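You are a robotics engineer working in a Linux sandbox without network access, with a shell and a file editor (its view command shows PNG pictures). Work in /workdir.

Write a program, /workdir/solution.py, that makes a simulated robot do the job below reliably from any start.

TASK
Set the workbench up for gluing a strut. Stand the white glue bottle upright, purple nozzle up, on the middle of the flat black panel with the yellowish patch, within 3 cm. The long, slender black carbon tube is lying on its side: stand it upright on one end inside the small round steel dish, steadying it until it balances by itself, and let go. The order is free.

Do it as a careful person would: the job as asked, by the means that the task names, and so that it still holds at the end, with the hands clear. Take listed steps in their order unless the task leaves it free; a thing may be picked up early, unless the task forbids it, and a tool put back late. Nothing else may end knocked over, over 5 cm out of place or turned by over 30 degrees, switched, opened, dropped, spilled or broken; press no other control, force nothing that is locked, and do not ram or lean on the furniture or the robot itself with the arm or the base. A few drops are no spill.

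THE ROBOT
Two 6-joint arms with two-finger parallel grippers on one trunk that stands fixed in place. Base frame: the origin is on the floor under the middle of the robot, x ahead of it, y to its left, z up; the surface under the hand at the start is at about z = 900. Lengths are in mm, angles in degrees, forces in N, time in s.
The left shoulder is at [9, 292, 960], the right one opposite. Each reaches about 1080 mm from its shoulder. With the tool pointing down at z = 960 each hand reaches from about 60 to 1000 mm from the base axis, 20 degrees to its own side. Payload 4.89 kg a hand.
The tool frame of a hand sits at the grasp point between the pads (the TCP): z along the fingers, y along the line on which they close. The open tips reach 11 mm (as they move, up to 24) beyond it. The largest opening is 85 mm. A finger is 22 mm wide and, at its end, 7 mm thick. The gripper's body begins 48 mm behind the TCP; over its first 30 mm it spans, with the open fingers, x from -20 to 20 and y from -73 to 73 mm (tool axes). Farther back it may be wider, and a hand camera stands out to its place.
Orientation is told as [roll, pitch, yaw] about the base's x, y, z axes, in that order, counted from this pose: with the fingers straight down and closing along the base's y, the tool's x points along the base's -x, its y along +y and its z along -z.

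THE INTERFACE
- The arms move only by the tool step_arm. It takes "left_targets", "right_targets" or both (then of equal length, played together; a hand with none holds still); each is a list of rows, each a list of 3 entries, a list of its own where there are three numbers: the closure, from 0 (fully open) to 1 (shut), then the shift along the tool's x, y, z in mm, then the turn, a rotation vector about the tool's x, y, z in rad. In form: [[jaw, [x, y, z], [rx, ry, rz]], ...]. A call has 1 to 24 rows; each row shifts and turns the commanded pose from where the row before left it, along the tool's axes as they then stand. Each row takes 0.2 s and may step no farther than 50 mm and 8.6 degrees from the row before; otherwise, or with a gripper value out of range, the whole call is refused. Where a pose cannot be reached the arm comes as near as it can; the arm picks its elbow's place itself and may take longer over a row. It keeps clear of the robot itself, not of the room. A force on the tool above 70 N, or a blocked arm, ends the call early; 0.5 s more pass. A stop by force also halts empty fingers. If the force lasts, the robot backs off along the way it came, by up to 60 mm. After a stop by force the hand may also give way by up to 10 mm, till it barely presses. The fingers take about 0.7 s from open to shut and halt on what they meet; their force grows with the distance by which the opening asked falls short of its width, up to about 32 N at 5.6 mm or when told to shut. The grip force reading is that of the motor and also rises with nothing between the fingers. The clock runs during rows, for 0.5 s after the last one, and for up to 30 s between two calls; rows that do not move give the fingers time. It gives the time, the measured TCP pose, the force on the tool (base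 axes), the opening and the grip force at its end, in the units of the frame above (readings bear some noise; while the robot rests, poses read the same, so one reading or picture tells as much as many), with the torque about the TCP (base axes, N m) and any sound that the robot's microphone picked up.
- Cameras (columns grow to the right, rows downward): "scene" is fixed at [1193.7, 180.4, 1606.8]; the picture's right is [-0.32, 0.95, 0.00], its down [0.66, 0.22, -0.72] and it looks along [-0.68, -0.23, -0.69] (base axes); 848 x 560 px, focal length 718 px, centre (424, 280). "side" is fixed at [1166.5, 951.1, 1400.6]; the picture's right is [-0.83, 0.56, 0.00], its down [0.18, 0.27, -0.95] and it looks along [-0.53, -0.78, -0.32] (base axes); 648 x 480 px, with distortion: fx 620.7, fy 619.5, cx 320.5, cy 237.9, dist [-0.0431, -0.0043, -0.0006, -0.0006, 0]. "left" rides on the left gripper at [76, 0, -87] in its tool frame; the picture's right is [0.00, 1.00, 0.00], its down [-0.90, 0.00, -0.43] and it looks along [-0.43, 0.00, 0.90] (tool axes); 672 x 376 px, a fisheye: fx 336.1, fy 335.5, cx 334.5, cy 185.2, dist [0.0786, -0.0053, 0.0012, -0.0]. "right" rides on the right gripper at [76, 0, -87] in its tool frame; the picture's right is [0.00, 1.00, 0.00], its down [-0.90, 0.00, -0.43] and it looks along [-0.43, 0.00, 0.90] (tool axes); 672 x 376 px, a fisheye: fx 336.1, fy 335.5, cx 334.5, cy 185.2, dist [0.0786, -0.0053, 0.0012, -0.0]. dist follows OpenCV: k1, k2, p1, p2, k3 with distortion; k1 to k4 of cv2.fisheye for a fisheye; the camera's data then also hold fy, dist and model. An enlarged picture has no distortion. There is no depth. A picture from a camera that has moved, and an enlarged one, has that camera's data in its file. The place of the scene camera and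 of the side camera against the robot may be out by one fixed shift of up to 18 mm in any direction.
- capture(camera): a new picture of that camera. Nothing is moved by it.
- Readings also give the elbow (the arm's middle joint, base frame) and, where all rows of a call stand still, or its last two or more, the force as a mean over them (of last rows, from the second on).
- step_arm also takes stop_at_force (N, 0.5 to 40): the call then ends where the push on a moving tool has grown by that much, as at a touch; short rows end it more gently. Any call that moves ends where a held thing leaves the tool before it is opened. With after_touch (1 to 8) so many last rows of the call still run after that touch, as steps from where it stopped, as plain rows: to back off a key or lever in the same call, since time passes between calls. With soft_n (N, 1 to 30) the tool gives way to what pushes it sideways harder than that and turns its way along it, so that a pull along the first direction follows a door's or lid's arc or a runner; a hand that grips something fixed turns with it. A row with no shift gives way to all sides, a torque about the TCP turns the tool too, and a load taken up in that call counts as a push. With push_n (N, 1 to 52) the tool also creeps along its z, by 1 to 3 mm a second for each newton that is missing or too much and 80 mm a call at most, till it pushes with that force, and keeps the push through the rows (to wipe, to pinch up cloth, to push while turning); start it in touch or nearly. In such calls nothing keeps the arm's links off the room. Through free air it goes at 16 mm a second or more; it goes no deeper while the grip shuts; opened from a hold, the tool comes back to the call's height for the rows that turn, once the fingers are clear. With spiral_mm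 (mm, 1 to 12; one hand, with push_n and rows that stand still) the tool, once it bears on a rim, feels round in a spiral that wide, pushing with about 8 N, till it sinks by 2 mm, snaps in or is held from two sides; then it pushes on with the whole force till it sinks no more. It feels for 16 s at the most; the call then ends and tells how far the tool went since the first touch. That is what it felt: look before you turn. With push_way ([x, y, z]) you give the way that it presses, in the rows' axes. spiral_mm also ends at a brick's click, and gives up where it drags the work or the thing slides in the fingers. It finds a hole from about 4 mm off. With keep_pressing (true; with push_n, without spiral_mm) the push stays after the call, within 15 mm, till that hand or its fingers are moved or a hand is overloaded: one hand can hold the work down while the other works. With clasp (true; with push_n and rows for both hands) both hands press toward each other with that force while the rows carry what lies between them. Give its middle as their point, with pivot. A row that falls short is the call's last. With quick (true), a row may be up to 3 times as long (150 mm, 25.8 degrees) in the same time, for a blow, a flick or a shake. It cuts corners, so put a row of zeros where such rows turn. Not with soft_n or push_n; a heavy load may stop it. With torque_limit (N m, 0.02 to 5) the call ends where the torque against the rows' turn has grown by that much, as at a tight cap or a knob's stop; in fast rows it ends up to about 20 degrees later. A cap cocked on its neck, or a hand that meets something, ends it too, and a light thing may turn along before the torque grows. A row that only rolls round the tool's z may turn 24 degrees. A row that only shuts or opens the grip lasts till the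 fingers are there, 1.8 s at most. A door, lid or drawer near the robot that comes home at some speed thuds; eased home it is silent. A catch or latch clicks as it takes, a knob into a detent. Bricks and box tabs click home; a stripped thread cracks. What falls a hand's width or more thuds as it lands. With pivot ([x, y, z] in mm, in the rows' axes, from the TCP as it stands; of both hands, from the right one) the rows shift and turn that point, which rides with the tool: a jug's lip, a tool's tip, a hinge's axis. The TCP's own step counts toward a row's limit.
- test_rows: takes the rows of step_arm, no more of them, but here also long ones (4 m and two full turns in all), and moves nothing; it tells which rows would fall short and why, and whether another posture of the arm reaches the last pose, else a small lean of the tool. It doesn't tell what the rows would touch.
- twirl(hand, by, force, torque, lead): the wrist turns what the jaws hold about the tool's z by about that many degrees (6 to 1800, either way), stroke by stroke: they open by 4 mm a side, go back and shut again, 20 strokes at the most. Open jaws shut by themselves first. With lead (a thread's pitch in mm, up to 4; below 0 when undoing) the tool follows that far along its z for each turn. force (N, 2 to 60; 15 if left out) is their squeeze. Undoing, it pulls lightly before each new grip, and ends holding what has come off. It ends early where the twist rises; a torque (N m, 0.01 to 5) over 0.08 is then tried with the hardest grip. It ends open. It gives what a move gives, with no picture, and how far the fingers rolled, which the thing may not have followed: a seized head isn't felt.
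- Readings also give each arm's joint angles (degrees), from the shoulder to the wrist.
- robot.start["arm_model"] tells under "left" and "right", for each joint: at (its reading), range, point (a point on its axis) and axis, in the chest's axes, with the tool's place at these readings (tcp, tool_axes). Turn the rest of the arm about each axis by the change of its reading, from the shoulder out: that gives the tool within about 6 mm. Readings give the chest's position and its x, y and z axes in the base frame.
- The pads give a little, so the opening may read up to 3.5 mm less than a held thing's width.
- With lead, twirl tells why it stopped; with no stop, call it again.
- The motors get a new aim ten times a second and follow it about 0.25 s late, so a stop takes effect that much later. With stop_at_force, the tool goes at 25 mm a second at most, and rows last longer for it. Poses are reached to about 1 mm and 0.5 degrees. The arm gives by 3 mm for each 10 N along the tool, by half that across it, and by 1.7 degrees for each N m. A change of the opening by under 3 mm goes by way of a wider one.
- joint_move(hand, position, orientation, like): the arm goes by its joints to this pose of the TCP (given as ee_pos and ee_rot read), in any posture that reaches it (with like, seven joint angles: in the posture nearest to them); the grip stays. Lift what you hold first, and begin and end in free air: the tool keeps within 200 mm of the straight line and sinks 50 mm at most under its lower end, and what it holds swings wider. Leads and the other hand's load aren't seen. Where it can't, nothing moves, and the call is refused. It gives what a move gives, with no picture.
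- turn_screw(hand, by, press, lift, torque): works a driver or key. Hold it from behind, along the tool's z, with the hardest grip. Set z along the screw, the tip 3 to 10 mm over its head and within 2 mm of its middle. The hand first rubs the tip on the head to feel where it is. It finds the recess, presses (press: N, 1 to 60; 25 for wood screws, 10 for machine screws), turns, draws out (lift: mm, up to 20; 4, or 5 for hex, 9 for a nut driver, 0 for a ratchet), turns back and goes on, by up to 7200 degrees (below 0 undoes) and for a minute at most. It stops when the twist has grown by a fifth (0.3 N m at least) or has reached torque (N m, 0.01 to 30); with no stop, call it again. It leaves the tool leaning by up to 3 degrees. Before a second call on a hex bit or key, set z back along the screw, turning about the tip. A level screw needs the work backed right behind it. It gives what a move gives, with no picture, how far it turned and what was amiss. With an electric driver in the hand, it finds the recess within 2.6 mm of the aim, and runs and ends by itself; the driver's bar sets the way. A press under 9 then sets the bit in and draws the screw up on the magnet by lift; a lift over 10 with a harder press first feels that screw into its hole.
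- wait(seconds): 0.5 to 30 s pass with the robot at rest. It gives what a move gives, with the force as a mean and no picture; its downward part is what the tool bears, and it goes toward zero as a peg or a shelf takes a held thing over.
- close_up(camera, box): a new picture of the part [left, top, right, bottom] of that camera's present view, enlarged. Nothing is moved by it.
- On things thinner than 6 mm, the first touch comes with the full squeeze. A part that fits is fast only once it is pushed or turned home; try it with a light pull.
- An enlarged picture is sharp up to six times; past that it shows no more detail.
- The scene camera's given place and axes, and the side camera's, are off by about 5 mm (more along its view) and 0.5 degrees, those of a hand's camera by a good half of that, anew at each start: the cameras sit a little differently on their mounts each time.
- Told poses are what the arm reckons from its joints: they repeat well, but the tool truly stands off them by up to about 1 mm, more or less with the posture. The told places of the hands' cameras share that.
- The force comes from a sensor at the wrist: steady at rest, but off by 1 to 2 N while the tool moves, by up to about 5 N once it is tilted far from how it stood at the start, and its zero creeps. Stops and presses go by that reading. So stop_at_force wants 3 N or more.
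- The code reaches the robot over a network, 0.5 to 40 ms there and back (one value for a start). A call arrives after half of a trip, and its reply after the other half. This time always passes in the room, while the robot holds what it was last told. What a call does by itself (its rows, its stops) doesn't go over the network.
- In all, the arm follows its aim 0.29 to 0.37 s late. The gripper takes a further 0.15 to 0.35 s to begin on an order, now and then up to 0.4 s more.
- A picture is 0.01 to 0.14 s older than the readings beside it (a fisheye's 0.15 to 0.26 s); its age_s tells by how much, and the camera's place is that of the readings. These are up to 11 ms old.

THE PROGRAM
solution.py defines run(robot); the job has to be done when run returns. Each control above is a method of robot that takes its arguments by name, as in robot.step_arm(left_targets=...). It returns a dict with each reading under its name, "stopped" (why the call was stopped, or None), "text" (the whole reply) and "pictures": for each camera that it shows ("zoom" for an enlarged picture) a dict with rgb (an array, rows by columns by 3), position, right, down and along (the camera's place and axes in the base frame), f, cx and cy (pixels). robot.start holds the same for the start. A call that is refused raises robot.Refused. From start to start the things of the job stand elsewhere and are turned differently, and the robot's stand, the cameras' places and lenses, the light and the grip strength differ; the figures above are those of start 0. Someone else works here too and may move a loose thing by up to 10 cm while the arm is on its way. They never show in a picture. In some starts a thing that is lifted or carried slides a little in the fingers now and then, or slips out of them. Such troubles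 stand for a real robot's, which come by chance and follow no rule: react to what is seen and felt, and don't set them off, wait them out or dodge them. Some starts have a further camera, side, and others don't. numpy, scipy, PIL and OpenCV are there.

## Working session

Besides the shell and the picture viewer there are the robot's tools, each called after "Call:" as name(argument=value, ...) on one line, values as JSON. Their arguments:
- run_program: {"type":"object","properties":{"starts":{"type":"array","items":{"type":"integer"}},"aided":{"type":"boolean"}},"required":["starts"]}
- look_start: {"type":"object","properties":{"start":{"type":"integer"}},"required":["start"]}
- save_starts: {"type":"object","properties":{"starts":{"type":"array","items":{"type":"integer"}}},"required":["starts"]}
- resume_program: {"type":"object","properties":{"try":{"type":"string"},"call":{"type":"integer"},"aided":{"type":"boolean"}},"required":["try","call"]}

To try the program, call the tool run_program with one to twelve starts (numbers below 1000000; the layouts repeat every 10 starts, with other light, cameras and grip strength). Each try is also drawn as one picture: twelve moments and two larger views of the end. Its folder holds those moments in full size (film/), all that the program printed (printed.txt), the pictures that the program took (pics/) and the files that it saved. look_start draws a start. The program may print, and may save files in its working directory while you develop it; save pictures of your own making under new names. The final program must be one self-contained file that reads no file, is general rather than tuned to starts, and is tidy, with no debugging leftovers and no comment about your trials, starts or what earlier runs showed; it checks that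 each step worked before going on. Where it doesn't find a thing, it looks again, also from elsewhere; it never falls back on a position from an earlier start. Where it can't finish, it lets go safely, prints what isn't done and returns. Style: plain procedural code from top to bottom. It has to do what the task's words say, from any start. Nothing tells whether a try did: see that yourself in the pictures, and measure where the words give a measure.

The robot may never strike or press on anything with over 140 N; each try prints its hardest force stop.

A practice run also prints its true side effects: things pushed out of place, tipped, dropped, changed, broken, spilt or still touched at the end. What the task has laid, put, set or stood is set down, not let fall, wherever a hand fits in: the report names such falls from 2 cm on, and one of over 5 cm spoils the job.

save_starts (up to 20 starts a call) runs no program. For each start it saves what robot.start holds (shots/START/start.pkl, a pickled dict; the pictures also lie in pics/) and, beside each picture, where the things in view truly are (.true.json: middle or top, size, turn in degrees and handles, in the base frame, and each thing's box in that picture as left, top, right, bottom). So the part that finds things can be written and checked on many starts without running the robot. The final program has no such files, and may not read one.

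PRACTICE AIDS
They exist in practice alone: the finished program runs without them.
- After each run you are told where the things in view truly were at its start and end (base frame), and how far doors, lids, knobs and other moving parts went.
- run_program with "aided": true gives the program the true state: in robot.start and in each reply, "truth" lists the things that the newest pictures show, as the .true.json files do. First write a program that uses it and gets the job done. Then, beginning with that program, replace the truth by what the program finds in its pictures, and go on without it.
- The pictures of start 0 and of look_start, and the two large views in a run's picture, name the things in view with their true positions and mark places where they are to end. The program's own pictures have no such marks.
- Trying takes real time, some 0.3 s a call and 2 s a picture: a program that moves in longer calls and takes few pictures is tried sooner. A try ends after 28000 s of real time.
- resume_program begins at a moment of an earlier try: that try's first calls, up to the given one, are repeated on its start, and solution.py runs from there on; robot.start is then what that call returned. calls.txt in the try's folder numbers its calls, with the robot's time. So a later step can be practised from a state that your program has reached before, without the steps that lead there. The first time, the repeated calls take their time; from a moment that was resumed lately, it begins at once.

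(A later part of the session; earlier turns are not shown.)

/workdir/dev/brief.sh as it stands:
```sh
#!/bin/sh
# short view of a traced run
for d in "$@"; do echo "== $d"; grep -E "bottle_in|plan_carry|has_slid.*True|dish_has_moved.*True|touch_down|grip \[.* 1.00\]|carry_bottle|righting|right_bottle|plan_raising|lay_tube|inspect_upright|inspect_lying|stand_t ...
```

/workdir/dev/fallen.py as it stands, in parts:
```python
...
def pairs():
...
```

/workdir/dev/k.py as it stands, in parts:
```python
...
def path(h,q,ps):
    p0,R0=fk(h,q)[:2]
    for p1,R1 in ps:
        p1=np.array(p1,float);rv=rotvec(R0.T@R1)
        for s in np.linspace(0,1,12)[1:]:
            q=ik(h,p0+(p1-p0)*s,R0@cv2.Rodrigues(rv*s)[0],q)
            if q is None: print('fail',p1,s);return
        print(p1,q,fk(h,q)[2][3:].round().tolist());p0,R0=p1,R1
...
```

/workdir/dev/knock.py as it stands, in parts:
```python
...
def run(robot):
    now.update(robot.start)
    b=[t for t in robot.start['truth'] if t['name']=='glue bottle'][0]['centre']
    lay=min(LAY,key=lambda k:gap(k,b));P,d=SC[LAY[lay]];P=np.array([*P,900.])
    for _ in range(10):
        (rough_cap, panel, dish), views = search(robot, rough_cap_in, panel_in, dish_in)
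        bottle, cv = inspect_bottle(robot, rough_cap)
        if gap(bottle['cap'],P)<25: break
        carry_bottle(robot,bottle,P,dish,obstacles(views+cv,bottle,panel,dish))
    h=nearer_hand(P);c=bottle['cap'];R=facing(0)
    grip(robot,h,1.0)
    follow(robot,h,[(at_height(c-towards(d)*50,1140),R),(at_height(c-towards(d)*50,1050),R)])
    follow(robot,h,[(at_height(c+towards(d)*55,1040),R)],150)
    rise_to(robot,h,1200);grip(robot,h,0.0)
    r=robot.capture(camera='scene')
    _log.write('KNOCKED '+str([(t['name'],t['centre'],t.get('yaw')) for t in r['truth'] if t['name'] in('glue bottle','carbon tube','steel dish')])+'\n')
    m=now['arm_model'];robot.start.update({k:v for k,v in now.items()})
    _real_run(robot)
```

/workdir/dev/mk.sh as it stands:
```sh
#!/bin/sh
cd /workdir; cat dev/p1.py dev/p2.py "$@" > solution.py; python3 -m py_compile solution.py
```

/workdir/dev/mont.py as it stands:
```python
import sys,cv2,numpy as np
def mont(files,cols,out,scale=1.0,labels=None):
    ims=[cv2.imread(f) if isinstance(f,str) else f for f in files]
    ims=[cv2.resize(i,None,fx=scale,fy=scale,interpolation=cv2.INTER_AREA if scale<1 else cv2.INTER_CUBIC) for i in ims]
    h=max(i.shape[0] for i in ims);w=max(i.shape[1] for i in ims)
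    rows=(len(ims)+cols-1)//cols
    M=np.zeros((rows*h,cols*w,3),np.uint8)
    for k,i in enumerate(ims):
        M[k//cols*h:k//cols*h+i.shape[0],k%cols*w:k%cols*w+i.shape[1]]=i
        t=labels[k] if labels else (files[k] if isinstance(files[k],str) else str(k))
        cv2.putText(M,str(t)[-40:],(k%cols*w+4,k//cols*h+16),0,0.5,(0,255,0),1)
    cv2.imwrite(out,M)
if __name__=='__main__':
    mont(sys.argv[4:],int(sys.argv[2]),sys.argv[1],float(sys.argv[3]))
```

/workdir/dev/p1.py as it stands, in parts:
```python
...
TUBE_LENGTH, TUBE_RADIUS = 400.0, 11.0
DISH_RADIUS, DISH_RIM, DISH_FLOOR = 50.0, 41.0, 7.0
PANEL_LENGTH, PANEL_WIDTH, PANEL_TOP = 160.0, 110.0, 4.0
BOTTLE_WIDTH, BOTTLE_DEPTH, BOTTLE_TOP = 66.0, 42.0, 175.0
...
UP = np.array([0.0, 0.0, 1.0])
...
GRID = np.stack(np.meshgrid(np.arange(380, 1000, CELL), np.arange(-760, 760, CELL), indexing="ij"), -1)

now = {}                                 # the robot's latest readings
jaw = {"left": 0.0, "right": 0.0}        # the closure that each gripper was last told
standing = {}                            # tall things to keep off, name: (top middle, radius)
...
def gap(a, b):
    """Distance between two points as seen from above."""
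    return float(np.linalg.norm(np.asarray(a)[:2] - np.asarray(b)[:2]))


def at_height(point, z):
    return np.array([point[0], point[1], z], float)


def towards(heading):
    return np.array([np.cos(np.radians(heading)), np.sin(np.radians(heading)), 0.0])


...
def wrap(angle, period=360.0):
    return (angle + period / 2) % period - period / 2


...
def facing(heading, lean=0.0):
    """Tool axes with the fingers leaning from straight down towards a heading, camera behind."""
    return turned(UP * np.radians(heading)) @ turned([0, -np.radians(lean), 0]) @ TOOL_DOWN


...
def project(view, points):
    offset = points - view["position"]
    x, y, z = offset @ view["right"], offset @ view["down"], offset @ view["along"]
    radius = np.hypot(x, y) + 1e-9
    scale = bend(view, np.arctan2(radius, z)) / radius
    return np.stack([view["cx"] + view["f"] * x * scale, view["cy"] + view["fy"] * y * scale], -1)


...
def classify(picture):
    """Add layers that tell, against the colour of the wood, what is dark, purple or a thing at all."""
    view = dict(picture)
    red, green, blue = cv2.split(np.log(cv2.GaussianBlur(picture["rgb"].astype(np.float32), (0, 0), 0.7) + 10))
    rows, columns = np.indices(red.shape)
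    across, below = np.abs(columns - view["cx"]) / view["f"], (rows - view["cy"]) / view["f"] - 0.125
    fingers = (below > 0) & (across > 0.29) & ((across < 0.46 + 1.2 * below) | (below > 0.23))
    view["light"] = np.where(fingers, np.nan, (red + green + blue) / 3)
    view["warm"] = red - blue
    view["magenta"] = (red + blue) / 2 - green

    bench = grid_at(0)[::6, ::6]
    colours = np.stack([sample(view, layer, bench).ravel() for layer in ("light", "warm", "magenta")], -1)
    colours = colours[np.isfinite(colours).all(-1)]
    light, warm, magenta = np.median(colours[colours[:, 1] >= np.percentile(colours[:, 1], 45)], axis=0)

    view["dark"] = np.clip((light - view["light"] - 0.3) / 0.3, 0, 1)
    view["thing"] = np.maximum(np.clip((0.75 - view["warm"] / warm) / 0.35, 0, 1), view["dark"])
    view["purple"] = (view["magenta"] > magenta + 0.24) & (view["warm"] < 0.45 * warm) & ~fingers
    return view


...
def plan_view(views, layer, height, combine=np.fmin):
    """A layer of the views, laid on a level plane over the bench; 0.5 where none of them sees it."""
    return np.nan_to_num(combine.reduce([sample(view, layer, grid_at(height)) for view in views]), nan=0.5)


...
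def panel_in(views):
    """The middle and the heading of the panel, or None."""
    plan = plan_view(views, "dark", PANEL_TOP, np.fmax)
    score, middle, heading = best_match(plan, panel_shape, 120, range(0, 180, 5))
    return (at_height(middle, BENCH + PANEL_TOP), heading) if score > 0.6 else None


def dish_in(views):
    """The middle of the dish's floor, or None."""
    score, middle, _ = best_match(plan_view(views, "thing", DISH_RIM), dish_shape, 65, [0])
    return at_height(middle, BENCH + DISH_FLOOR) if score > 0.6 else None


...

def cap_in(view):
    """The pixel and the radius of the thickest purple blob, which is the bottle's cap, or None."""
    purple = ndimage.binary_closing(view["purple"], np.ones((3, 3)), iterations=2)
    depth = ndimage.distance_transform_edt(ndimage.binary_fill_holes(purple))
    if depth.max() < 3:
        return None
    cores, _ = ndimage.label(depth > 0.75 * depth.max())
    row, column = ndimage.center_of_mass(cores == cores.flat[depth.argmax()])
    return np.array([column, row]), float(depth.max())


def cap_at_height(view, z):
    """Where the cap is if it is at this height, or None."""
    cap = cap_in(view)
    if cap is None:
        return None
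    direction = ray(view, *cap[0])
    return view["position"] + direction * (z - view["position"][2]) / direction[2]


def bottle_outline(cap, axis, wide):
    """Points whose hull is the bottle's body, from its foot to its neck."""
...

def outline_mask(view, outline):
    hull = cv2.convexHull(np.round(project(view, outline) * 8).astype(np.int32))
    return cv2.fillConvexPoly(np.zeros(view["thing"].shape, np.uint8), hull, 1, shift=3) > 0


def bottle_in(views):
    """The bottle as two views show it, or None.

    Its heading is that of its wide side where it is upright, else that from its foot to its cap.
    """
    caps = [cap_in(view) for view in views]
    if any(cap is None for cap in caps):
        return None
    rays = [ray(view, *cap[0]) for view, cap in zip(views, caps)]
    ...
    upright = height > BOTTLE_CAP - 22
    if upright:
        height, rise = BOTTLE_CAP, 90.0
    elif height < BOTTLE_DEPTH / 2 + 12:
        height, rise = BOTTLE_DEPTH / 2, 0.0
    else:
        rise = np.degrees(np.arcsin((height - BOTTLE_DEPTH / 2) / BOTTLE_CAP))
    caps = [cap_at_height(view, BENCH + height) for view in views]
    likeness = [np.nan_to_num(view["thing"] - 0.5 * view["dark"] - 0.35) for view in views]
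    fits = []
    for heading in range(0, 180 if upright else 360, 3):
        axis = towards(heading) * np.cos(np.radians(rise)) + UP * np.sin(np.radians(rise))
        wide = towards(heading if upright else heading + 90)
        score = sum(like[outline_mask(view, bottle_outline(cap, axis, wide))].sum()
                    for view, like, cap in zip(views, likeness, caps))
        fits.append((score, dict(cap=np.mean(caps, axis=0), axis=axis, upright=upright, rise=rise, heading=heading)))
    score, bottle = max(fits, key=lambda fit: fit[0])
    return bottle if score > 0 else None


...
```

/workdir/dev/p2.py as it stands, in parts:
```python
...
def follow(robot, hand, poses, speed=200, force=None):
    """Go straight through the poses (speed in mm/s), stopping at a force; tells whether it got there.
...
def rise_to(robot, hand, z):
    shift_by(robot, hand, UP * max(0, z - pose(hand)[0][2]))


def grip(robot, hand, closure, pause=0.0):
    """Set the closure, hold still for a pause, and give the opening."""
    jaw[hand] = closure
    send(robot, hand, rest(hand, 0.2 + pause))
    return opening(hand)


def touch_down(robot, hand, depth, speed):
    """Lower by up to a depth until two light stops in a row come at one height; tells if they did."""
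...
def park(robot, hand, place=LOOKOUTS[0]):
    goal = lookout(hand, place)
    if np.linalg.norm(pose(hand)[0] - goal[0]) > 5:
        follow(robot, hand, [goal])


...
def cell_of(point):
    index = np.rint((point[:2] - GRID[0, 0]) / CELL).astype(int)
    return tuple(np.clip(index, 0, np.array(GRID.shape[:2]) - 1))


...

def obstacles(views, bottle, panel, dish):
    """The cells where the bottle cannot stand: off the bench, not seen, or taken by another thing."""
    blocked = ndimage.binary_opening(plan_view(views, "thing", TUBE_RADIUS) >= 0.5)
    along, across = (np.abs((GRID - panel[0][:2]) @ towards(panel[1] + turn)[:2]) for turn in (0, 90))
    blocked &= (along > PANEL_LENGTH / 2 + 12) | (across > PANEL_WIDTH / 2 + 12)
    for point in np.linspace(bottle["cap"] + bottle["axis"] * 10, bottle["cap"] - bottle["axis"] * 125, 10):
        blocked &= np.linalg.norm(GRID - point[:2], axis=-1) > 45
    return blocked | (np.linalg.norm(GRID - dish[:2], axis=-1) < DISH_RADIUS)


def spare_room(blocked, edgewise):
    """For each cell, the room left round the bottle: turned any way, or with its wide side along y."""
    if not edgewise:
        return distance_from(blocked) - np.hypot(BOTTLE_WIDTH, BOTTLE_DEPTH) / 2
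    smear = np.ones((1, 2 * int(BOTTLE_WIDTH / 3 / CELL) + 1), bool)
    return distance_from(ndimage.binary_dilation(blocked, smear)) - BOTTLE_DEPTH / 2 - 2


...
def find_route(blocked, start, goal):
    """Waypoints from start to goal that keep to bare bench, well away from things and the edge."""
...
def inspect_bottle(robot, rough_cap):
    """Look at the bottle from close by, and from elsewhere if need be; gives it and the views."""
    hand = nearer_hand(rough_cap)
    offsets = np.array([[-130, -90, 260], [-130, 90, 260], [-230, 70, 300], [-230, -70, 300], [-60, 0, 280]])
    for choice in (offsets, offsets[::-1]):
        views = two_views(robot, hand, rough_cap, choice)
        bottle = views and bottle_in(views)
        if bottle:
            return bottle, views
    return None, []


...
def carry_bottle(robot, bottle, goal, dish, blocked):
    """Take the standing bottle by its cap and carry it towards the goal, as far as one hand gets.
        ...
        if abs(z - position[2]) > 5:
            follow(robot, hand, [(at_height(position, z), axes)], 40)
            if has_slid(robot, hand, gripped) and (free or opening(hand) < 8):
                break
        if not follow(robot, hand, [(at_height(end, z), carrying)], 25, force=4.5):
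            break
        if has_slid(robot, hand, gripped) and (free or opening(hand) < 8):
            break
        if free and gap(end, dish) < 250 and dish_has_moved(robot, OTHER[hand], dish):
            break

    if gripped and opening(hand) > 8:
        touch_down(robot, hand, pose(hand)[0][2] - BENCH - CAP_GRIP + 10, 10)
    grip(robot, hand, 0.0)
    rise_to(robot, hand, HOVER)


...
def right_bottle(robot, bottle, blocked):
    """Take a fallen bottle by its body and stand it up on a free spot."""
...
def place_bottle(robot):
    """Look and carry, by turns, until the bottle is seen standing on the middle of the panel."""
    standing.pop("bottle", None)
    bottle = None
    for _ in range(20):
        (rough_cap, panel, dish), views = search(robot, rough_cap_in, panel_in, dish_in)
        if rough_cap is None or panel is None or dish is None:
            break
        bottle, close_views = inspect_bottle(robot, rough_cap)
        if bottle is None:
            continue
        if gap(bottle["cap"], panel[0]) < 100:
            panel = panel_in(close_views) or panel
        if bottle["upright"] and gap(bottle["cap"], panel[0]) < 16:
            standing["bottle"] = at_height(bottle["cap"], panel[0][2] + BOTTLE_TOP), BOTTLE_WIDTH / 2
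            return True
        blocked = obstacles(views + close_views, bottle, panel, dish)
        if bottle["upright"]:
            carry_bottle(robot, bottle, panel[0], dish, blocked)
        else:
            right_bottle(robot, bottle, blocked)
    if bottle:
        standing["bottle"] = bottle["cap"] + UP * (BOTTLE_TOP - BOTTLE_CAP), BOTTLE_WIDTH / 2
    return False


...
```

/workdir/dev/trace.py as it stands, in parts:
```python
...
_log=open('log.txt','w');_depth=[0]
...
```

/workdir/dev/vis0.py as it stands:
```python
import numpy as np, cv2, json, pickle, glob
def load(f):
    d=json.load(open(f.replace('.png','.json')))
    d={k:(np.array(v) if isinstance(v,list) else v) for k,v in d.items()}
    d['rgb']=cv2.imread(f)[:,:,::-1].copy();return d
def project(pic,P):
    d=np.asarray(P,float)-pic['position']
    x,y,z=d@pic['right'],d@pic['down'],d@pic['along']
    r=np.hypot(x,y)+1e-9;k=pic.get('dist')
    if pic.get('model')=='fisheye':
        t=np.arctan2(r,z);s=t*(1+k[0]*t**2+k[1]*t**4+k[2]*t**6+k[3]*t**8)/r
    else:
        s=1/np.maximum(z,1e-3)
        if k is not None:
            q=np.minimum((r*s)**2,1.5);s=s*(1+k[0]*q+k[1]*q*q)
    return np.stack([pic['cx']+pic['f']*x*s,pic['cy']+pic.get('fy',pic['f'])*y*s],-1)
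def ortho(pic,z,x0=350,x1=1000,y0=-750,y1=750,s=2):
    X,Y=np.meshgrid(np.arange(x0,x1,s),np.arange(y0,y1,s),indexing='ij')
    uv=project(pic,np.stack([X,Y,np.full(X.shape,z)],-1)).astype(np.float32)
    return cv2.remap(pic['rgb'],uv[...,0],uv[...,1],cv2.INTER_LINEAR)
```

View /tmp/m.png

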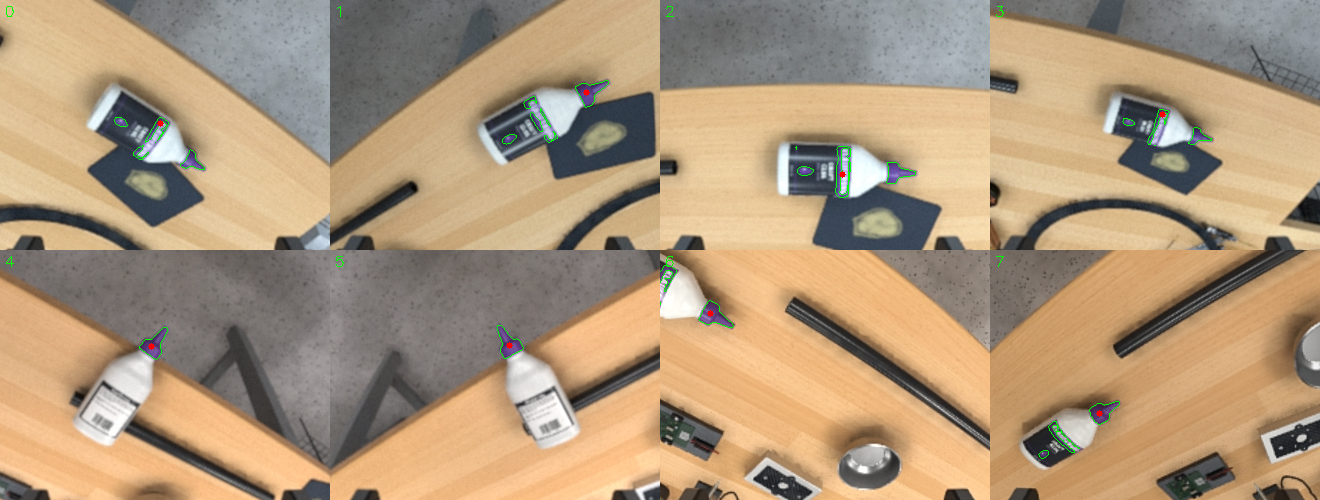

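```bash
cd /workdir && python3 - <<'E'
s=open('dev/p1.py').read()
old=s[s.index('def cap_in'):s.index('def cap_at_height')]
s=s.replace(old,'''def cap_in(view):
    """The pixel and the radius of the most solid purple blob, which is the bottle's cap, or None."""
    solid = ndimage.gaussian_filter(view["purple"].astype(float), 3) * view["purple"]
    blobs, _ = ndimage.label(view["purple"] | ndimage.binary_closing(view["purple"], np.ones((5, 5))))
    if solid.max() < 0.45:
        return None
    depth = ndimage.distance_transform_edt(ndimage.binary_fill_holes(blobs == blobs.flat[solid.argmax()]))
    cores, _ = ndimage.label(depth > 0.75 * depth.max())
    row, column = ndimage.center_of_mass(cores == cores.flat[depth.argmax()])
    return np.array([column, row]), float(depth.max())


''')
old=s[s.index('def outline_mask'):s.index('def bottle_in')]
s=s.replace(old,'''def outline_contrast(view, outline):
    """By how much the inside of an outline looks more like the white bottle than the margin round it."""
    hull = cv2.convexHull(np.round(project(view, outline) * 8).astype(np.int32))
    inside = cv2.fillConvexPoly(np.zeros(view["thing"].shape, np.uint8), hull, 1, shift=3)
    margin = cv2.dilate(inside, np.ones((13, 13), np.uint8)) - inside
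    return cv2.mean(view["pale"], inside)[0] - cv2.mean(view["pale"], margin)[0]


''')
s=s.replace('''    likeness = [np.nan_to_num(view["thing"] - 0.5 * view["dark"] - 0.35) for view in views]\n''','')
s=s.replace('''        score = sum(like[outline_mask(view, bottle_outline(cap, axis, wide))].sum()
                    for view, like, cap in zip(views, likeness, caps))
''','''        score = np.mean([outline_contrast(view, bottle_outline(cap, axis, wide)) for view, cap in zip(views, caps)])
''')
s=s.replace('''    view["purple"] =''','''    view["pale"] = np.nan_to_num(view["thing"] - 0.6 * view["dark"])
    view["purple"] =''')
s=s.replace("return bottle if score > 0 else None","SCORES.append(round(score,2))\n    return bottle if score > 0.1 else None")
s=s.replace("now = {} ","SCORES=[]\nnow = {} ")
open('dev/p1.py','w').write(s)
E
cat > dev/tb.py <<'E'
import sys,glob,re,pickle
sys.path.insert(0,'dev')
from p1 import *
from fallen import pairs,load
np.set_printoptions(precision=0,suppress=True,linewidth=200)
print('fallen')
for fs,mid,h in pairs():
    b=bottle_in([classify(load(f)) for f in fs])
    print(fs[0][14:16], None if b is None else (b['cap']-b['axis']*55-mid,int(wrap(b['heading']-h)),int(b['rise']),float(SCORES[-1])),end='; ')
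print('\nupright')
for f in sorted(glob.glob('runs/008*/data.pkl')):
    d=pickle.load(open(f,'rb'));TT={t['name']:t for k in d for t in k[3] if 'centre' in t}
    b=bottle_in([classify(k[2]) for k in d if k[0]=='bottle' and k[1]!='scene'])
    print(wrap(b['heading']-TT['glue bottle']['yaw'],180),SCORES[-1],end='; ')
print()
YAW=[172,-39,-136,-108,12,-148,-22,68,-53,50]
for d in sorted(glob.glob('runs/01[23]_start*')):
    s=int(d.split('start')[1]);fs=sorted(glob.glob(d+'/pics/*_right.png'))
    b=bottle_in([classify(load(f)) for f in fs[2:4]])
    print(wrap(b['heading']-YAW[s%10],180),SCORES[-1],end='; ')
print('\non panel')
for d in sorted(glob.glob('runs/012_start*')):
    vs=[load(f) for f in sorted(glob.glob(d+'/pics/*_left.png'))]
    b=bottle_in([classify(v) for v in [v for v in vs if abs(v['position'][2]-1302)<4][-2:]])
    print(b and b['heading'],SCORES[-1],end='; ')
E
python3 dev/tb.py 2>/dev/null | sed 's/array//g'
```

```text
fallen
20 (([-0., -2.,  3.]), 0, 9, 0.63); 21 (([ -1.,  -1., -11.]), 2, 0, 0.45); 22 (([ 7., -1.,  0.]), 2, 0, 0.53); 22 (([0., 3., 0.]), -1, 0, 0.44); 22 (([-0.,  2.,  0.]), -1, 0, 0.37); 22 (([1., 2., 0.]), -1, 0, 0.44); 22 (([-0.,  1.,  0.]), -1, 0, 0.42); 22 (([0., 1., 0.]), -1, 0, 0.44); 22 (([-0.,  1.,  0.]), -1, 0, 0.42); 22 (([0., 2., 0.]), -1, 0, 0.44); 22 (([-0.,  1.,  0.]), -1, 0, 0.43); 23 (([1., 1., 0.]), 1, 0, 0.81); 24 (([ 5.,  0., -1.]), -1, 0, 0.56); 25 (([-2.,  2., -1.]), 4, 6, 0.44); 26 (([-4., -1., -2.]), -3, 0, 0.49); 27 (([ 1., -2.,  0.]), 0, 0, 0.61); 28 (([8., 2., 0.]), 1, 0, 0.58); 28 (([0., 0., 0.]), 0, 0, 0.58); 29 (([-4., -1.,  0.]), -1, 0, 0.61); 
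upright
2.0 0.59; 0.0 0.62; 1.0 0.64; 0.0 0.54; 0.0 0.71; -2.0 0.66; 1.0 0.64; -2.0 0.69; 2.0 0.57; -8.0 0.54; 
2.0 0.6; 0.0 0.63; 1.0 0.62; 0.0 0.5; 0.0 0.71; 1.0 0.57; 1.0 0.63; 1.0 0.65; -1.0 0.61; 1.0 0.57; 1.0 0.66; -2.0 0.67; 2.0 0.6; 3.0 0.6; -2.0 0.62; -3.0 0.52; 0.0 0.7; 4.0 0.59; 1.0 0.63; -2.0 0.68; 2.0 0.57; -5.0 0.53; 
on panel
90 0.49; 90 0.38; 93 0.41; 96 0.42; 90 0.54; 93 0.39; 96 0.4; 90 0.48; 90 0.4; 90 0.5; 93 0.44; 90 0.5; 
```

```bash
cd /workdir && python3 - <<'E'
s=open('dev/p1.py').read()
s=s.replace("SCORES.append(round(score,2))\n    return bottle if score > 0.1 else None","return bottle if score > 0.2 else None").replace("SCORES=[]\n","")
open('dev/p1.py','w').write(s)
E
grep -n SCORES dev/p1.py; dev/mk.sh dev/trace.py dev/knock.py
```

```text
(no output)
```

Call:
run_program(starts=[22,26,27,29], aided=true)

```text
start 22: the program ran to its end; ended at 343 s after 224 calls; force stops 0; side effects: none; picture: runs/014_start22/film.png
truly, at the start (base frame, mm): glue bottle middle [730.0, -147.0, 987.0], turned -136.0 degrees; carbon panel middle [742.0, 425.0, 902.0], turned -108.0 degrees; carbon tube middle [653.0, -50.0, 911.0], turned -90.0 degrees; steel dish middle [790.0, -20.0, 921.0], turned -90.0 degrees
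truly, at the end (base frame, mm): glue bottle middle [756.0, 429.0, 991.0], turned -60.0 degrees; carbon panel middle [742.0, 425.0, 902.0], turned -107.0 degrees; carbon tube middle [788.0, -19.0, 1107.0], turned -172.0 degrees; steel dish middle [790.0, -20.0, 921.0], turned -90.0 degrees
truly, parts that move: shrink sleeve slides from -12 (shut) to 76 (open) mm: -0 at the start, -0 to -0 on the way, -0 at the end; outer jig screw turns from 0 (shut) to 612 (open) degrees: 0 at the start, 0 to 0 on the way, 0 at the end; near jig screw turns from 0 (shut) to 612 (open) degrees: 0 at the start, 0 to 0 on the way, 0 at the end; wrench thumb screw turns from -315 (shut) to 1440 (open) degrees: 0 at the start, 0 to 0 on the way, 0 at the end; wrench jaw slides from -4 (shut) to 16 (open) mm: 0 at the start, 0 to 0 on the way, 0 at the end
The glue bottle stands on the panel.
The tube stands in the dish.

start 26: the program ran to its end; ended at 284 s after 208 calls; force stops 0; side effects: carbon tube on the floor; picture: runs/014_start26/film.png
truly, at the start (base frame, mm): glue bottle middle [611.0, -424.0, 987.0], turned -22.0 degrees; carbon panel middle [638.0, 208.0, 902.0], turned 15.0 degrees; carbon tube middle [653.0, -100.0, 911.0], turned -90.0 degrees; steel dish middle [790.0, -70.0, 921.0], turned -90.0 degrees
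truly, at the end (base frame, mm): glue bottle middle [638.0, 218.0, 991.0], turned 81.0 degrees; carbon panel middle [638.0, 208.0, 902.0], turned 15.0 degrees; carbon tube middle [516.0, 120.0, 11.0], turned -38.0 degrees; steel dish middle [790.0, -70.0, 921.0], turned -90.0 degrees
truly, parts that move: shrink sleeve slides from -12 (shut) to 76 (open) mm: -0 at the start, -0 to -0 on the way, -0 at the end; outer jig screw turns from 0 (shut) to 612 (open) degrees: 0 at the start, 0 to 0 on the way, 0 at the end; hot air switch turns from 0 (shut) to 24 (open) degrees: -0 at the start, -0 to -0 on the way, -0 at the end; near jig screw turns from 0 (shut) to 612 (open) degrees: 0 at the start, 0 to 0 on the way, 0 at the end
The glue bottle stands on the panel.
Not done: the tube does not stand in the dish.

start 27: the program ran to its end; ended at 355 s after 239 calls; force stops 0; side effects: none; picture: runs/014_start27/film.png
truly, at the start (base frame, mm): glue bottle middle [541.0, -212.0, 987.0], turned 68.0 degrees; carbon panel middle [626.0, 300.0, 902.0], turned 164.0 degrees; carbon tube middle [603.0, -50.0, 911.0], turned -90.0 degrees; steel dish middle [740.0, -20.0, 921.0], turned -90.0 degrees; brushless motor middle [870.0, 90.0, 923.0], turned -90.0 degrees; short red lead middle [870.0, -253.0, 916.0], turned -90.0 degrees; carbon motor plate middle [870.0, -100.0, 921.0], turned -97.0 degrees
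truly, at the end (base frame, mm): glue bottle middle [629.0, 291.0, 991.0], turned -107.0 degrees; carbon panel middle [626.0, 300.0, 902.0], turned 164.0 degrees; carbon tube middle [739.0, -20.0, 1107.0], turned -162.0 degrees; steel dish middle [740.0, -20.0, 921.0], turned -90.0 degrees
truly, parts that move: shrink sleeve slides from -12 (shut) to 76 (open) mm: -0 at the start, -0 to -0 on the way, -0 at the end; outer jig screw turns from 0 (shut) to 612 (open) degrees: 0 at the start, 0 to 0 on the way, 0 at the end; near jig screw turns from 0 (shut) to 612 (open) degrees: 0 at the start, 0 to 0 on the way, 0 at the end; wrench thumb screw turns from -315 (shut) to 1440 (open) degrees: 0 at the start, 0 to 0 on the way, 0 at the end; wrench jaw slides from -4 (shut) to 16 (open) mm: 0 at the start, 0 to 0 on the way, 0 at the end
The glue bottle stands on the panel.
The tube stands in the dish.

start 29: the program ran to its end; ended at 286 s after 200 calls; force stops 0; side effects: glue tipped; picture: runs/014_start29/film.png
truly, at the start (base frame, mm): glue bottle middle [710.0, -454.0, 987.0], turned 50.0 degrees; carbon panel middle [655.0, 445.0, 902.0], turned 119.0 degrees; carbon tube middle [603.0, 0.0, 911.0], turned -90.0 degrees; steel dish middle [740.0, 30.0, 921.0], turned -90.0 degrees; brushless motor middle [870.0, 140.0, 923.0], turned -90.0 degrees
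truly, at the end (base frame, mm): glue bottle middle [660.0, 375.0, 925.0], turned 179.0 degrees; carbon panel middle [655.0, 445.0, 902.0], turned 119.0 degrees; carbon tube middle [735.0, 32.0, 1107.0], turned -160.0 degrees; steel dish middle [740.0, 30.0, 921.0], turned -90.0 degrees
truly, parts that move: shrink sleeve slides from -12 (shut) to 76 (open) mm: -0 at the start, -0 to -0 on the way, -0 at the end; hot air switch turns from 0 (shut) to 24 (open) degrees: -0 at the start, -0 to -0 on the way, -0 at the end; bench scale tare button slides from 0 (shut) to 2 (open) mm: -0 at the start, -0 to -0 on the way, -0 at the end; throttle dial turns from 0 (shut) to 270 (open) degrees: 0 at the start, 0 to 0 on the way, 0 at the end; outer jig screw turns from 0 (shut) to 612 (open) degrees: 0 at the start, 0 to 0 on the way, 0 at the end; near jig screw turns from 0 (shut) to 612 (open) degrees: 0 at the start, 0 to 0 on the way, 0 at the end; wrench jaw slides from -4 (shut) to 16 (open) mm: 0 at the start, 0 to 0 on the way, 0 at the end; wrench thumb screw turns from -315 (shut) to 1440 (open) degrees: 0 at the start, 0 to 0 on the way, 0 at the end
Not done: the glue bottle does not stand on the middle of the panel.
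The tube stands in the dish.
```

```bash
cd /workdir; for s in 26 29; do grep KNOCKED runs/014_start$s/log.txt | cut -c1-200; sed -n '/KNOCKED/,/place_bottle/p' runs/014_start$s/log.txt > /tmp/log.txt; dev/brief.sh /tmp | sed -E 's/ +/ /g; s/\.[0-9]+//g' | cut -c1-140 | head -14; done;  sed -n '/KNOCKED/,/place_bottle/p' runs/014_start29/log.txt | tail -22 | sed -E 's/ +/ /g' | cut -c1-110; python3 dev/mont.py /tmp/m.png 4 0.38 $(ls runs/014_start26/film/*.png | head -8) $(ls runs/014_start29/film/*.png | sed -n '6,9p')
```

```text
KNOCKED [('glue bottle', [575.0, -252.0, 921.0], -88.0), ('carbon tube', [508.0, 109.0, 11.0], -38.0), ('steel dish', [790.0, -70.0, 921.0], -90.0)]
== /tmp
75 bottle_in -> {cap:[521, -253, 921] upright:False rise:0 heading:183}
77 plan_righting -> [right [10: [[584, -250, 1056] R[0, 0, 3]] .. [[660, -380, 988] R[0, 0, 90]]]]
85 grip [right 1] -> 64 at [585, -251, 926] w64 F[-0, 0, 0] 
106 touch_down [right 67 10] -> True at [658, -380, 926] w64 F[-0, 0, -2] stop3
111 right_bottle -> None
120 bottle_in -> {cap:[656, -449, 921] upright:False rise:0 heading:267}
123 plan_righting -> [right [10: [[659, -385, 1056] R[0, 45, -93]] .. [[672, -392, 1023] R[0, -45, -45]]]]
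132 grip [right 1] -> 65 at [659, -384, 926] w65 F[0, 0, -1] 
148 touch_down [right 102 10] -> True at [672, -392, 981] w65 F[1, -1, -3] stop3
154 right_bottle -> None
162 bottle_in -> {cap:[676, -397, 1042] upright:True rise:90 heading:45}
162 plan_carry -> [right R[0, 0, 45] R[0, 0, 90] [18: [[676, -397] True] .. [[645, 142] True]]]
172 grip [right 1] -> 29 at [677, -397, 1049] w29 F[0, 0, -0] 
KNOCKED [('glue bottle', [586.0, 312.0, 921.0], 99.0), ('carbon tube', [603.0, 0.0, 911.0], -90.0), ('steel dish', [740.0, 30.0, 921.0], -90.0)]
== /tmp
147 bottle_in -> {cap:[527, 304, 921] upright:False rise:0 heading:189}
149 plan_righting -> [left [10: [[590, 314, 1056] R[0, 0, 9]] .. [[660, 380, 988] R[0, 0, 90]]]]
158 grip [left 1] -> 64 at [591, 314, 925] w64 F[-1, 0, 0] 
177 touch_down [left 68 10] -> True at [659, 380, 929] w64 F[-0, -0, -2] stop3
183 right_bottle -> None
199 place_bottle -> False
176.2 follow [left [[[659.7, 380.8, 920.0] R[0, 0, 90]]] 10] -> False at [659.9, 380.7, 929.9] w64.8 F[-0.7, 0
177.2 follow [left [[[659.7, 380.8, 920.0] R[0, 0, 90]]] 10] -> False at [659.9, 380.8, 929.9] w64.8 F[-0.4, -
177.2 touch_down [left 68.40 10] -> True at [659.9, 380.8, 929.9] w64.8 F[-0.4, -0.1, -2.5] stopped in row 3 (
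178.7 grip [left 0.00] -> 85.20 at [659.9, 380.8, 929.9] w85.2 F[0.3, 0.7, -1.0] 
180.9 follow [left [[[659.5, 381.2, 1049.9] R[0, 0, 90]]] 100 None] -> True at [658.9, 380.6, 1049.4] w85.2 F[
183.2 follow [left [[[658.9, 380.6, 1155.0] R[0, 0, 90]]] 100 None] -> True at [658.9, 380.5, 1155.1] w85.2 F[
183.2 right_bottle -> None
186.7 follow [left [[[497.4, 260.0, 1374.4] R[0, -8, 0]]]] -> True at [497.9, 260.5, 1374.8] w85.2 F[-0.3, 0.7
186.7 cap_in -> [[369.6, 134.5] 6.40]
186.7 cap_in -> [[611.7, 147.3] 5.83]
186.7 cap_in -> [[369.6, 134.5] 6.40]
186.7 best_match -> [0.45 [650.0, 440.0] 115]
186.7 best_match -> [0.83 [737.5, 27.5] 0]
188.8 follow [left [[[594.8, 240.0, 1314.0] R[0, -14, 0]]]] -> True at [594.6, 240.5, 1313.5] w85.2 F[-1.1, 0.
190.5 follow [right [[[594.8, -240.0, 1314.0] R[0, -14, 0]]]] -> True at [594.6, -240.3, 1314.0] w85.2 F[0.5, 
190.5 best_match -> [0.46 [877.5, -707.5] 0]
193.1 follow [left [[[476.0, 430.0, 1333.0] R[0, 0, 0]]]] -> True at [475.4, 429.5, 1333.4] w85.2 F[-0.6, 0.8,
195.3 follow [right [[[476.0, -430.0, 1333.0] R[0, 0, 0]]]] -> True at [475.6, -429.5, 1333.6] w85.2 F[0.7, 0.
195.3 best_match -> [0.51 [647.5, 447.5] 120]
197.7 follow [left [[[497.4, 260.0, 1374.4] R[0, -8, 0]]]] -> True at [497.7, 259.5, 1374.2] w85.2 F[-1.6, 1.7
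199.8 follow [right [[[497.4, -260.0, 1374.4] R[0, -8, 0]]]] -> True at [496.3, -259.5, 1373.3] w85.2 F[0.9, 0
199.8 place_bottle -> False
```

View /tmp/m.png

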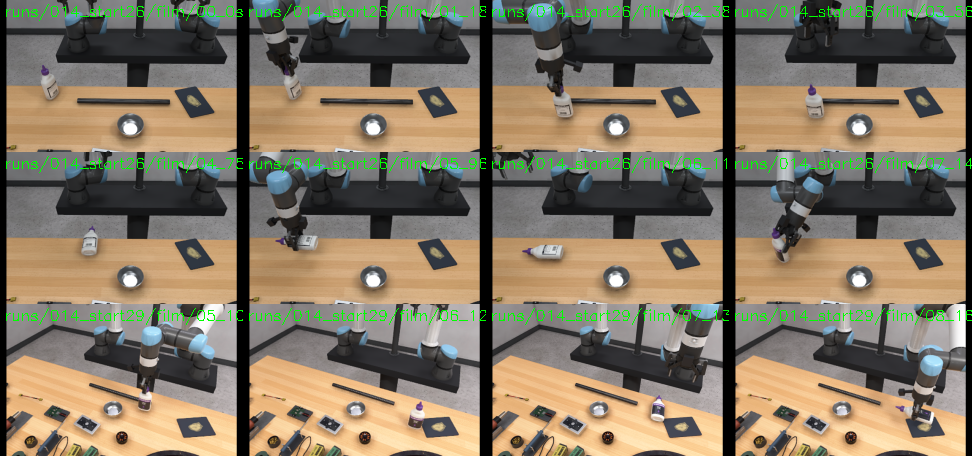

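```bash
cd /workdir && python3 - <<'E'
s=open('dev/p2.py').read()
old=s[s.index('def obstacles'):s.index('def spare_room')]
s=s.replace(old,'''def obstacles(views, bottle, dish, panel):
    """The cells where the bottle cannot stand: off the bench, not seen, or taken by another thing.

    The panel is free if it is given. Things get a wider berth on their far side, since a nudge from
    there could roll them off the bench.
    """
    blocked = ndimage.binary_opening(plan_view(views, "thing", TUBE_RADIUS) >= 0.5)
    if panel is not None:
        along, across = (np.abs((GRID - panel[0][:2]) @ towards(panel[1] + turn)[:2]) for turn in (0, 90))
        blocked &= (along > PANEL_LENGTH / 2 + 12) | (across > PANEL_WIDTH / 2 + 12)
    for point in np.linspace(bottle["cap"] + bottle["axis"] * 10, bottle["cap"] - bottle["axis"] * 125, 10):
        blocked &= np.linalg.norm(GRID - point[:2], axis=-1) > 45
    if dish is not None:
        blocked |= np.linalg.norm(GRID - dish[:2], axis=-1) < DISH_RADIUS
    blocked[3:] |= blocked[:-3].copy()
    return blocked


''')
s=s.replace("if free and gap(end, dish) < 250 and dish_has_moved","if free and dish is not None and gap(end, dish) < 250 and dish_has_moved")
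old=s[s.index('        if rough_cap is None or panel is None or dish is None:'):s.index('    if bottle:\n        standing["bottle"]')]
s=s.replace(old,'''        if rough_cap is None:
            break
        bottle, close_views = inspect_bottle(robot, rough_cap)
        if bottle is None:
            continue
        if not bottle["upright"]:
            right_bottle(robot, bottle, obstacles(views + close_views, bottle, dish, None))
            continue
        if panel is None or gap(bottle["cap"], panel[0]) < 100:
            panel = panel_in(close_views) or panel
        if panel is None:
            break
        if gap(bottle["cap"], panel[0]) < 15:
            standing["bottle"] = at_height(bottle["cap"], panel[0][2] + BOTTLE_TOP), BOTTLE_WIDTH / 2
            return True
        carry_bottle(robot, bottle, panel[0], dish, obstacles(views + close_views, bottle, dish, panel))
''')
open('dev/p2.py','w').write(s)
s=open('dev/knock.py').read().replace("obstacles(views+cv,bottle,panel,dish)","obstacles(views+cv,bottle,dish,panel)")
open('dev/knock.py','w').write(s)
E
cat > /tmp/a.py <<'E'
import sys,glob
sys.path.insert(0,'dev')
exec(open('dev/p1.py').read()+open('dev/p2.py').read())
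from vis0 import load
from mont import mont
TX=[603,603,653,553,553,653,653,603,603,603]
ims=[];lab=[]
for d in sorted(glob.glob('runs/01[123]_start*')):
    s=int(d.split('start')[1]);R=sorted(glob.glob(d+'/pics/*_right.png'));L=sorted(glob.glob(d+'/pics/*_left.png'))
    views=[classify(load(f)) for f in (L[1],R[1])];cv=[classify(load(f)) for f in R[2:4]]
    b=bottle_in(cv);p=panel_in(views);di=dish_in(views)
    bl=obstacles(views+cv,b,di,p);r=find_route(bl,b['cap'],p[0]);room=spare_room(bl,True)
    pts=np.vstack([np.linspace(a,c,15) for a,c in zip(r,r[1:])])
    near=np.abs(pts[:,1]-di[1])<60
    print(s,round(min(room[cell_of(q)] for q in pts),1),round(pts[near,0].min()-21-TX[s%10]-11),round(TX[s%10]+87-21-pts[np.abs(pts[:,1]-di[1]).argmin(),0]),end=' | ')
    if '012' in d:
        im=cv2.cvtColor((~bl).astype(np.uint8)*255,cv2.COLOR_GRAY2BGR)
        for q in r: cv2.circle(im,tuple(int(v) for v in cell_of(q)[::-1]),3,(0,0,255),-1)
        ims.append(im[:200,60:540]);lab.append(s)
mont(ims,4,'/tmp/m.png',0.65,lab)
E
python3 /tmp/a.py 2>&1 | tail -3
```

```text
1 12.0 22 12 | 2 11.0 22 12 | 3 12.1 22 12 | 4 12.1 18 16 | 5 12.0 18 16 | 6 12.0 18 16 | 7 10.4 12 22 | 8 12.0 12 22 | 9 11.0 20 14 | 30 9.9 18 16 | 31 10.4 25 9 | 32 9.9 15 19 | 33 12.0 22 12 | 34 12.0 18 16 | 35 12.0 20 14 | 36 9.5 20 14 | 37 9.9 15 19 | 38 9.5 18 16 | 39 11.0 22 12 | 42 9.9 18 16 | 47 8.8 20 14 | 20 9.6 20 14 | 21 9.9 18 16 | 22 9.9 18 16 | 23 12.0 22 12 | 24 11.8 18 16 | 25 12.0 22 12 | 26 9.5 22 12 | 27 9.5 20 14 | 28 12.0 20 14 | 29 12.1 18 16 | 
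```

View /tmp/m.png

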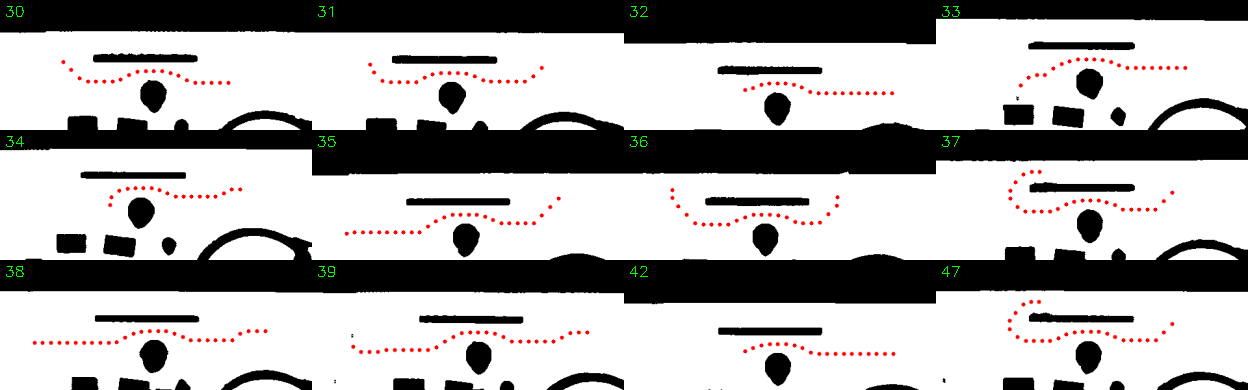

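```bash
cd /workdir && cat > dev/shuffle.py <<'E'


# ---- development harness: moves the tube or the dish, spoils first sightings, then runs the real program
_real_run=run
LAY={(619,-366):0,(625,-384):1,(730,-147):2,(710,-283):3,(669,-188):4,(777,-478):5,(611,-424):6,(541,-212):7,(698,-476):8,(710,-454):9}
SC={0:('t',-20,90,15),1:('d',-50,85,0),2:('d',0,100,0),3:('t',40,-90,-5),4:('d',10,100,0),5:('t',-50,0,-25),6:('d',0,-100,0),7:('t',0,100,0),8:('t',0,-90,-30),9:('d',-40,90,0)}
def _once(name,fn):
    real=globals()[name];done=[]
    def w(*a):
        r=real(*a)
        if not done and r is not None: done.append(1);r=fn(r);_log.write('SPOILT '+name+'\n')
        return r
    globals()[name]=w
def run(robot):
    now.update(robot.start)
    T={t['name']:np.array(t['centre']) for t in robot.start['truth'] if 'centre' in t}
    lay=LAY[min(LAY,key=lambda k:gap(k,T['glue bottle']))];kind,dx,dy,dr=SC[lay]
    h='left';park(robot,'right');d=np.array([dx,dy,0.])
    if kind=='t':
        p=at_height(T['carbon tube'],924);R=facing(90);R2=facing(90+dr);j=0.4
    else:
        p=at_height(T['steel dish']+[0,46,0],942);R=R2=facing(0);j=0.5
    if p[1]+dy<-120: h='right';park(robot,'left')
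    grip(robot,h,j)
    follow(robot,h,[(p+UP*200,R),(p+UP*30,R)]);follow(robot,h,[(p,R)],25,force=6);grip(robot,h,1.0)
    follow(robot,h,[(p+UP*15,R),(p+d+UP*15,R2)],50);touch_down(robot,h,25,7);grip(robot,h,j,0.6);rise_to(robot,h,1150);grip(robot,h,0)
    r=robot.capture(camera='scene')
    _log.write('KNOCKED '+str([(t['name'],t['centre'],t.get('yaw')) for t in r['truth'] if t['name'] in('glue bottle','carbon tube','steel dish')])+'\n')
    o=towards(lay*70)*[25,60,95][lay%3]
    _once('bottle_in',lambda b:{**b,'cap':b['cap']+o})
    _once('inspect_lying_tube',lambda e:e+o)
    robot.start.update(now)
    _real_run(robot)
E
dev/mk.sh dev/trace.py dev/shuffle.py
```

```text
(no output)
```

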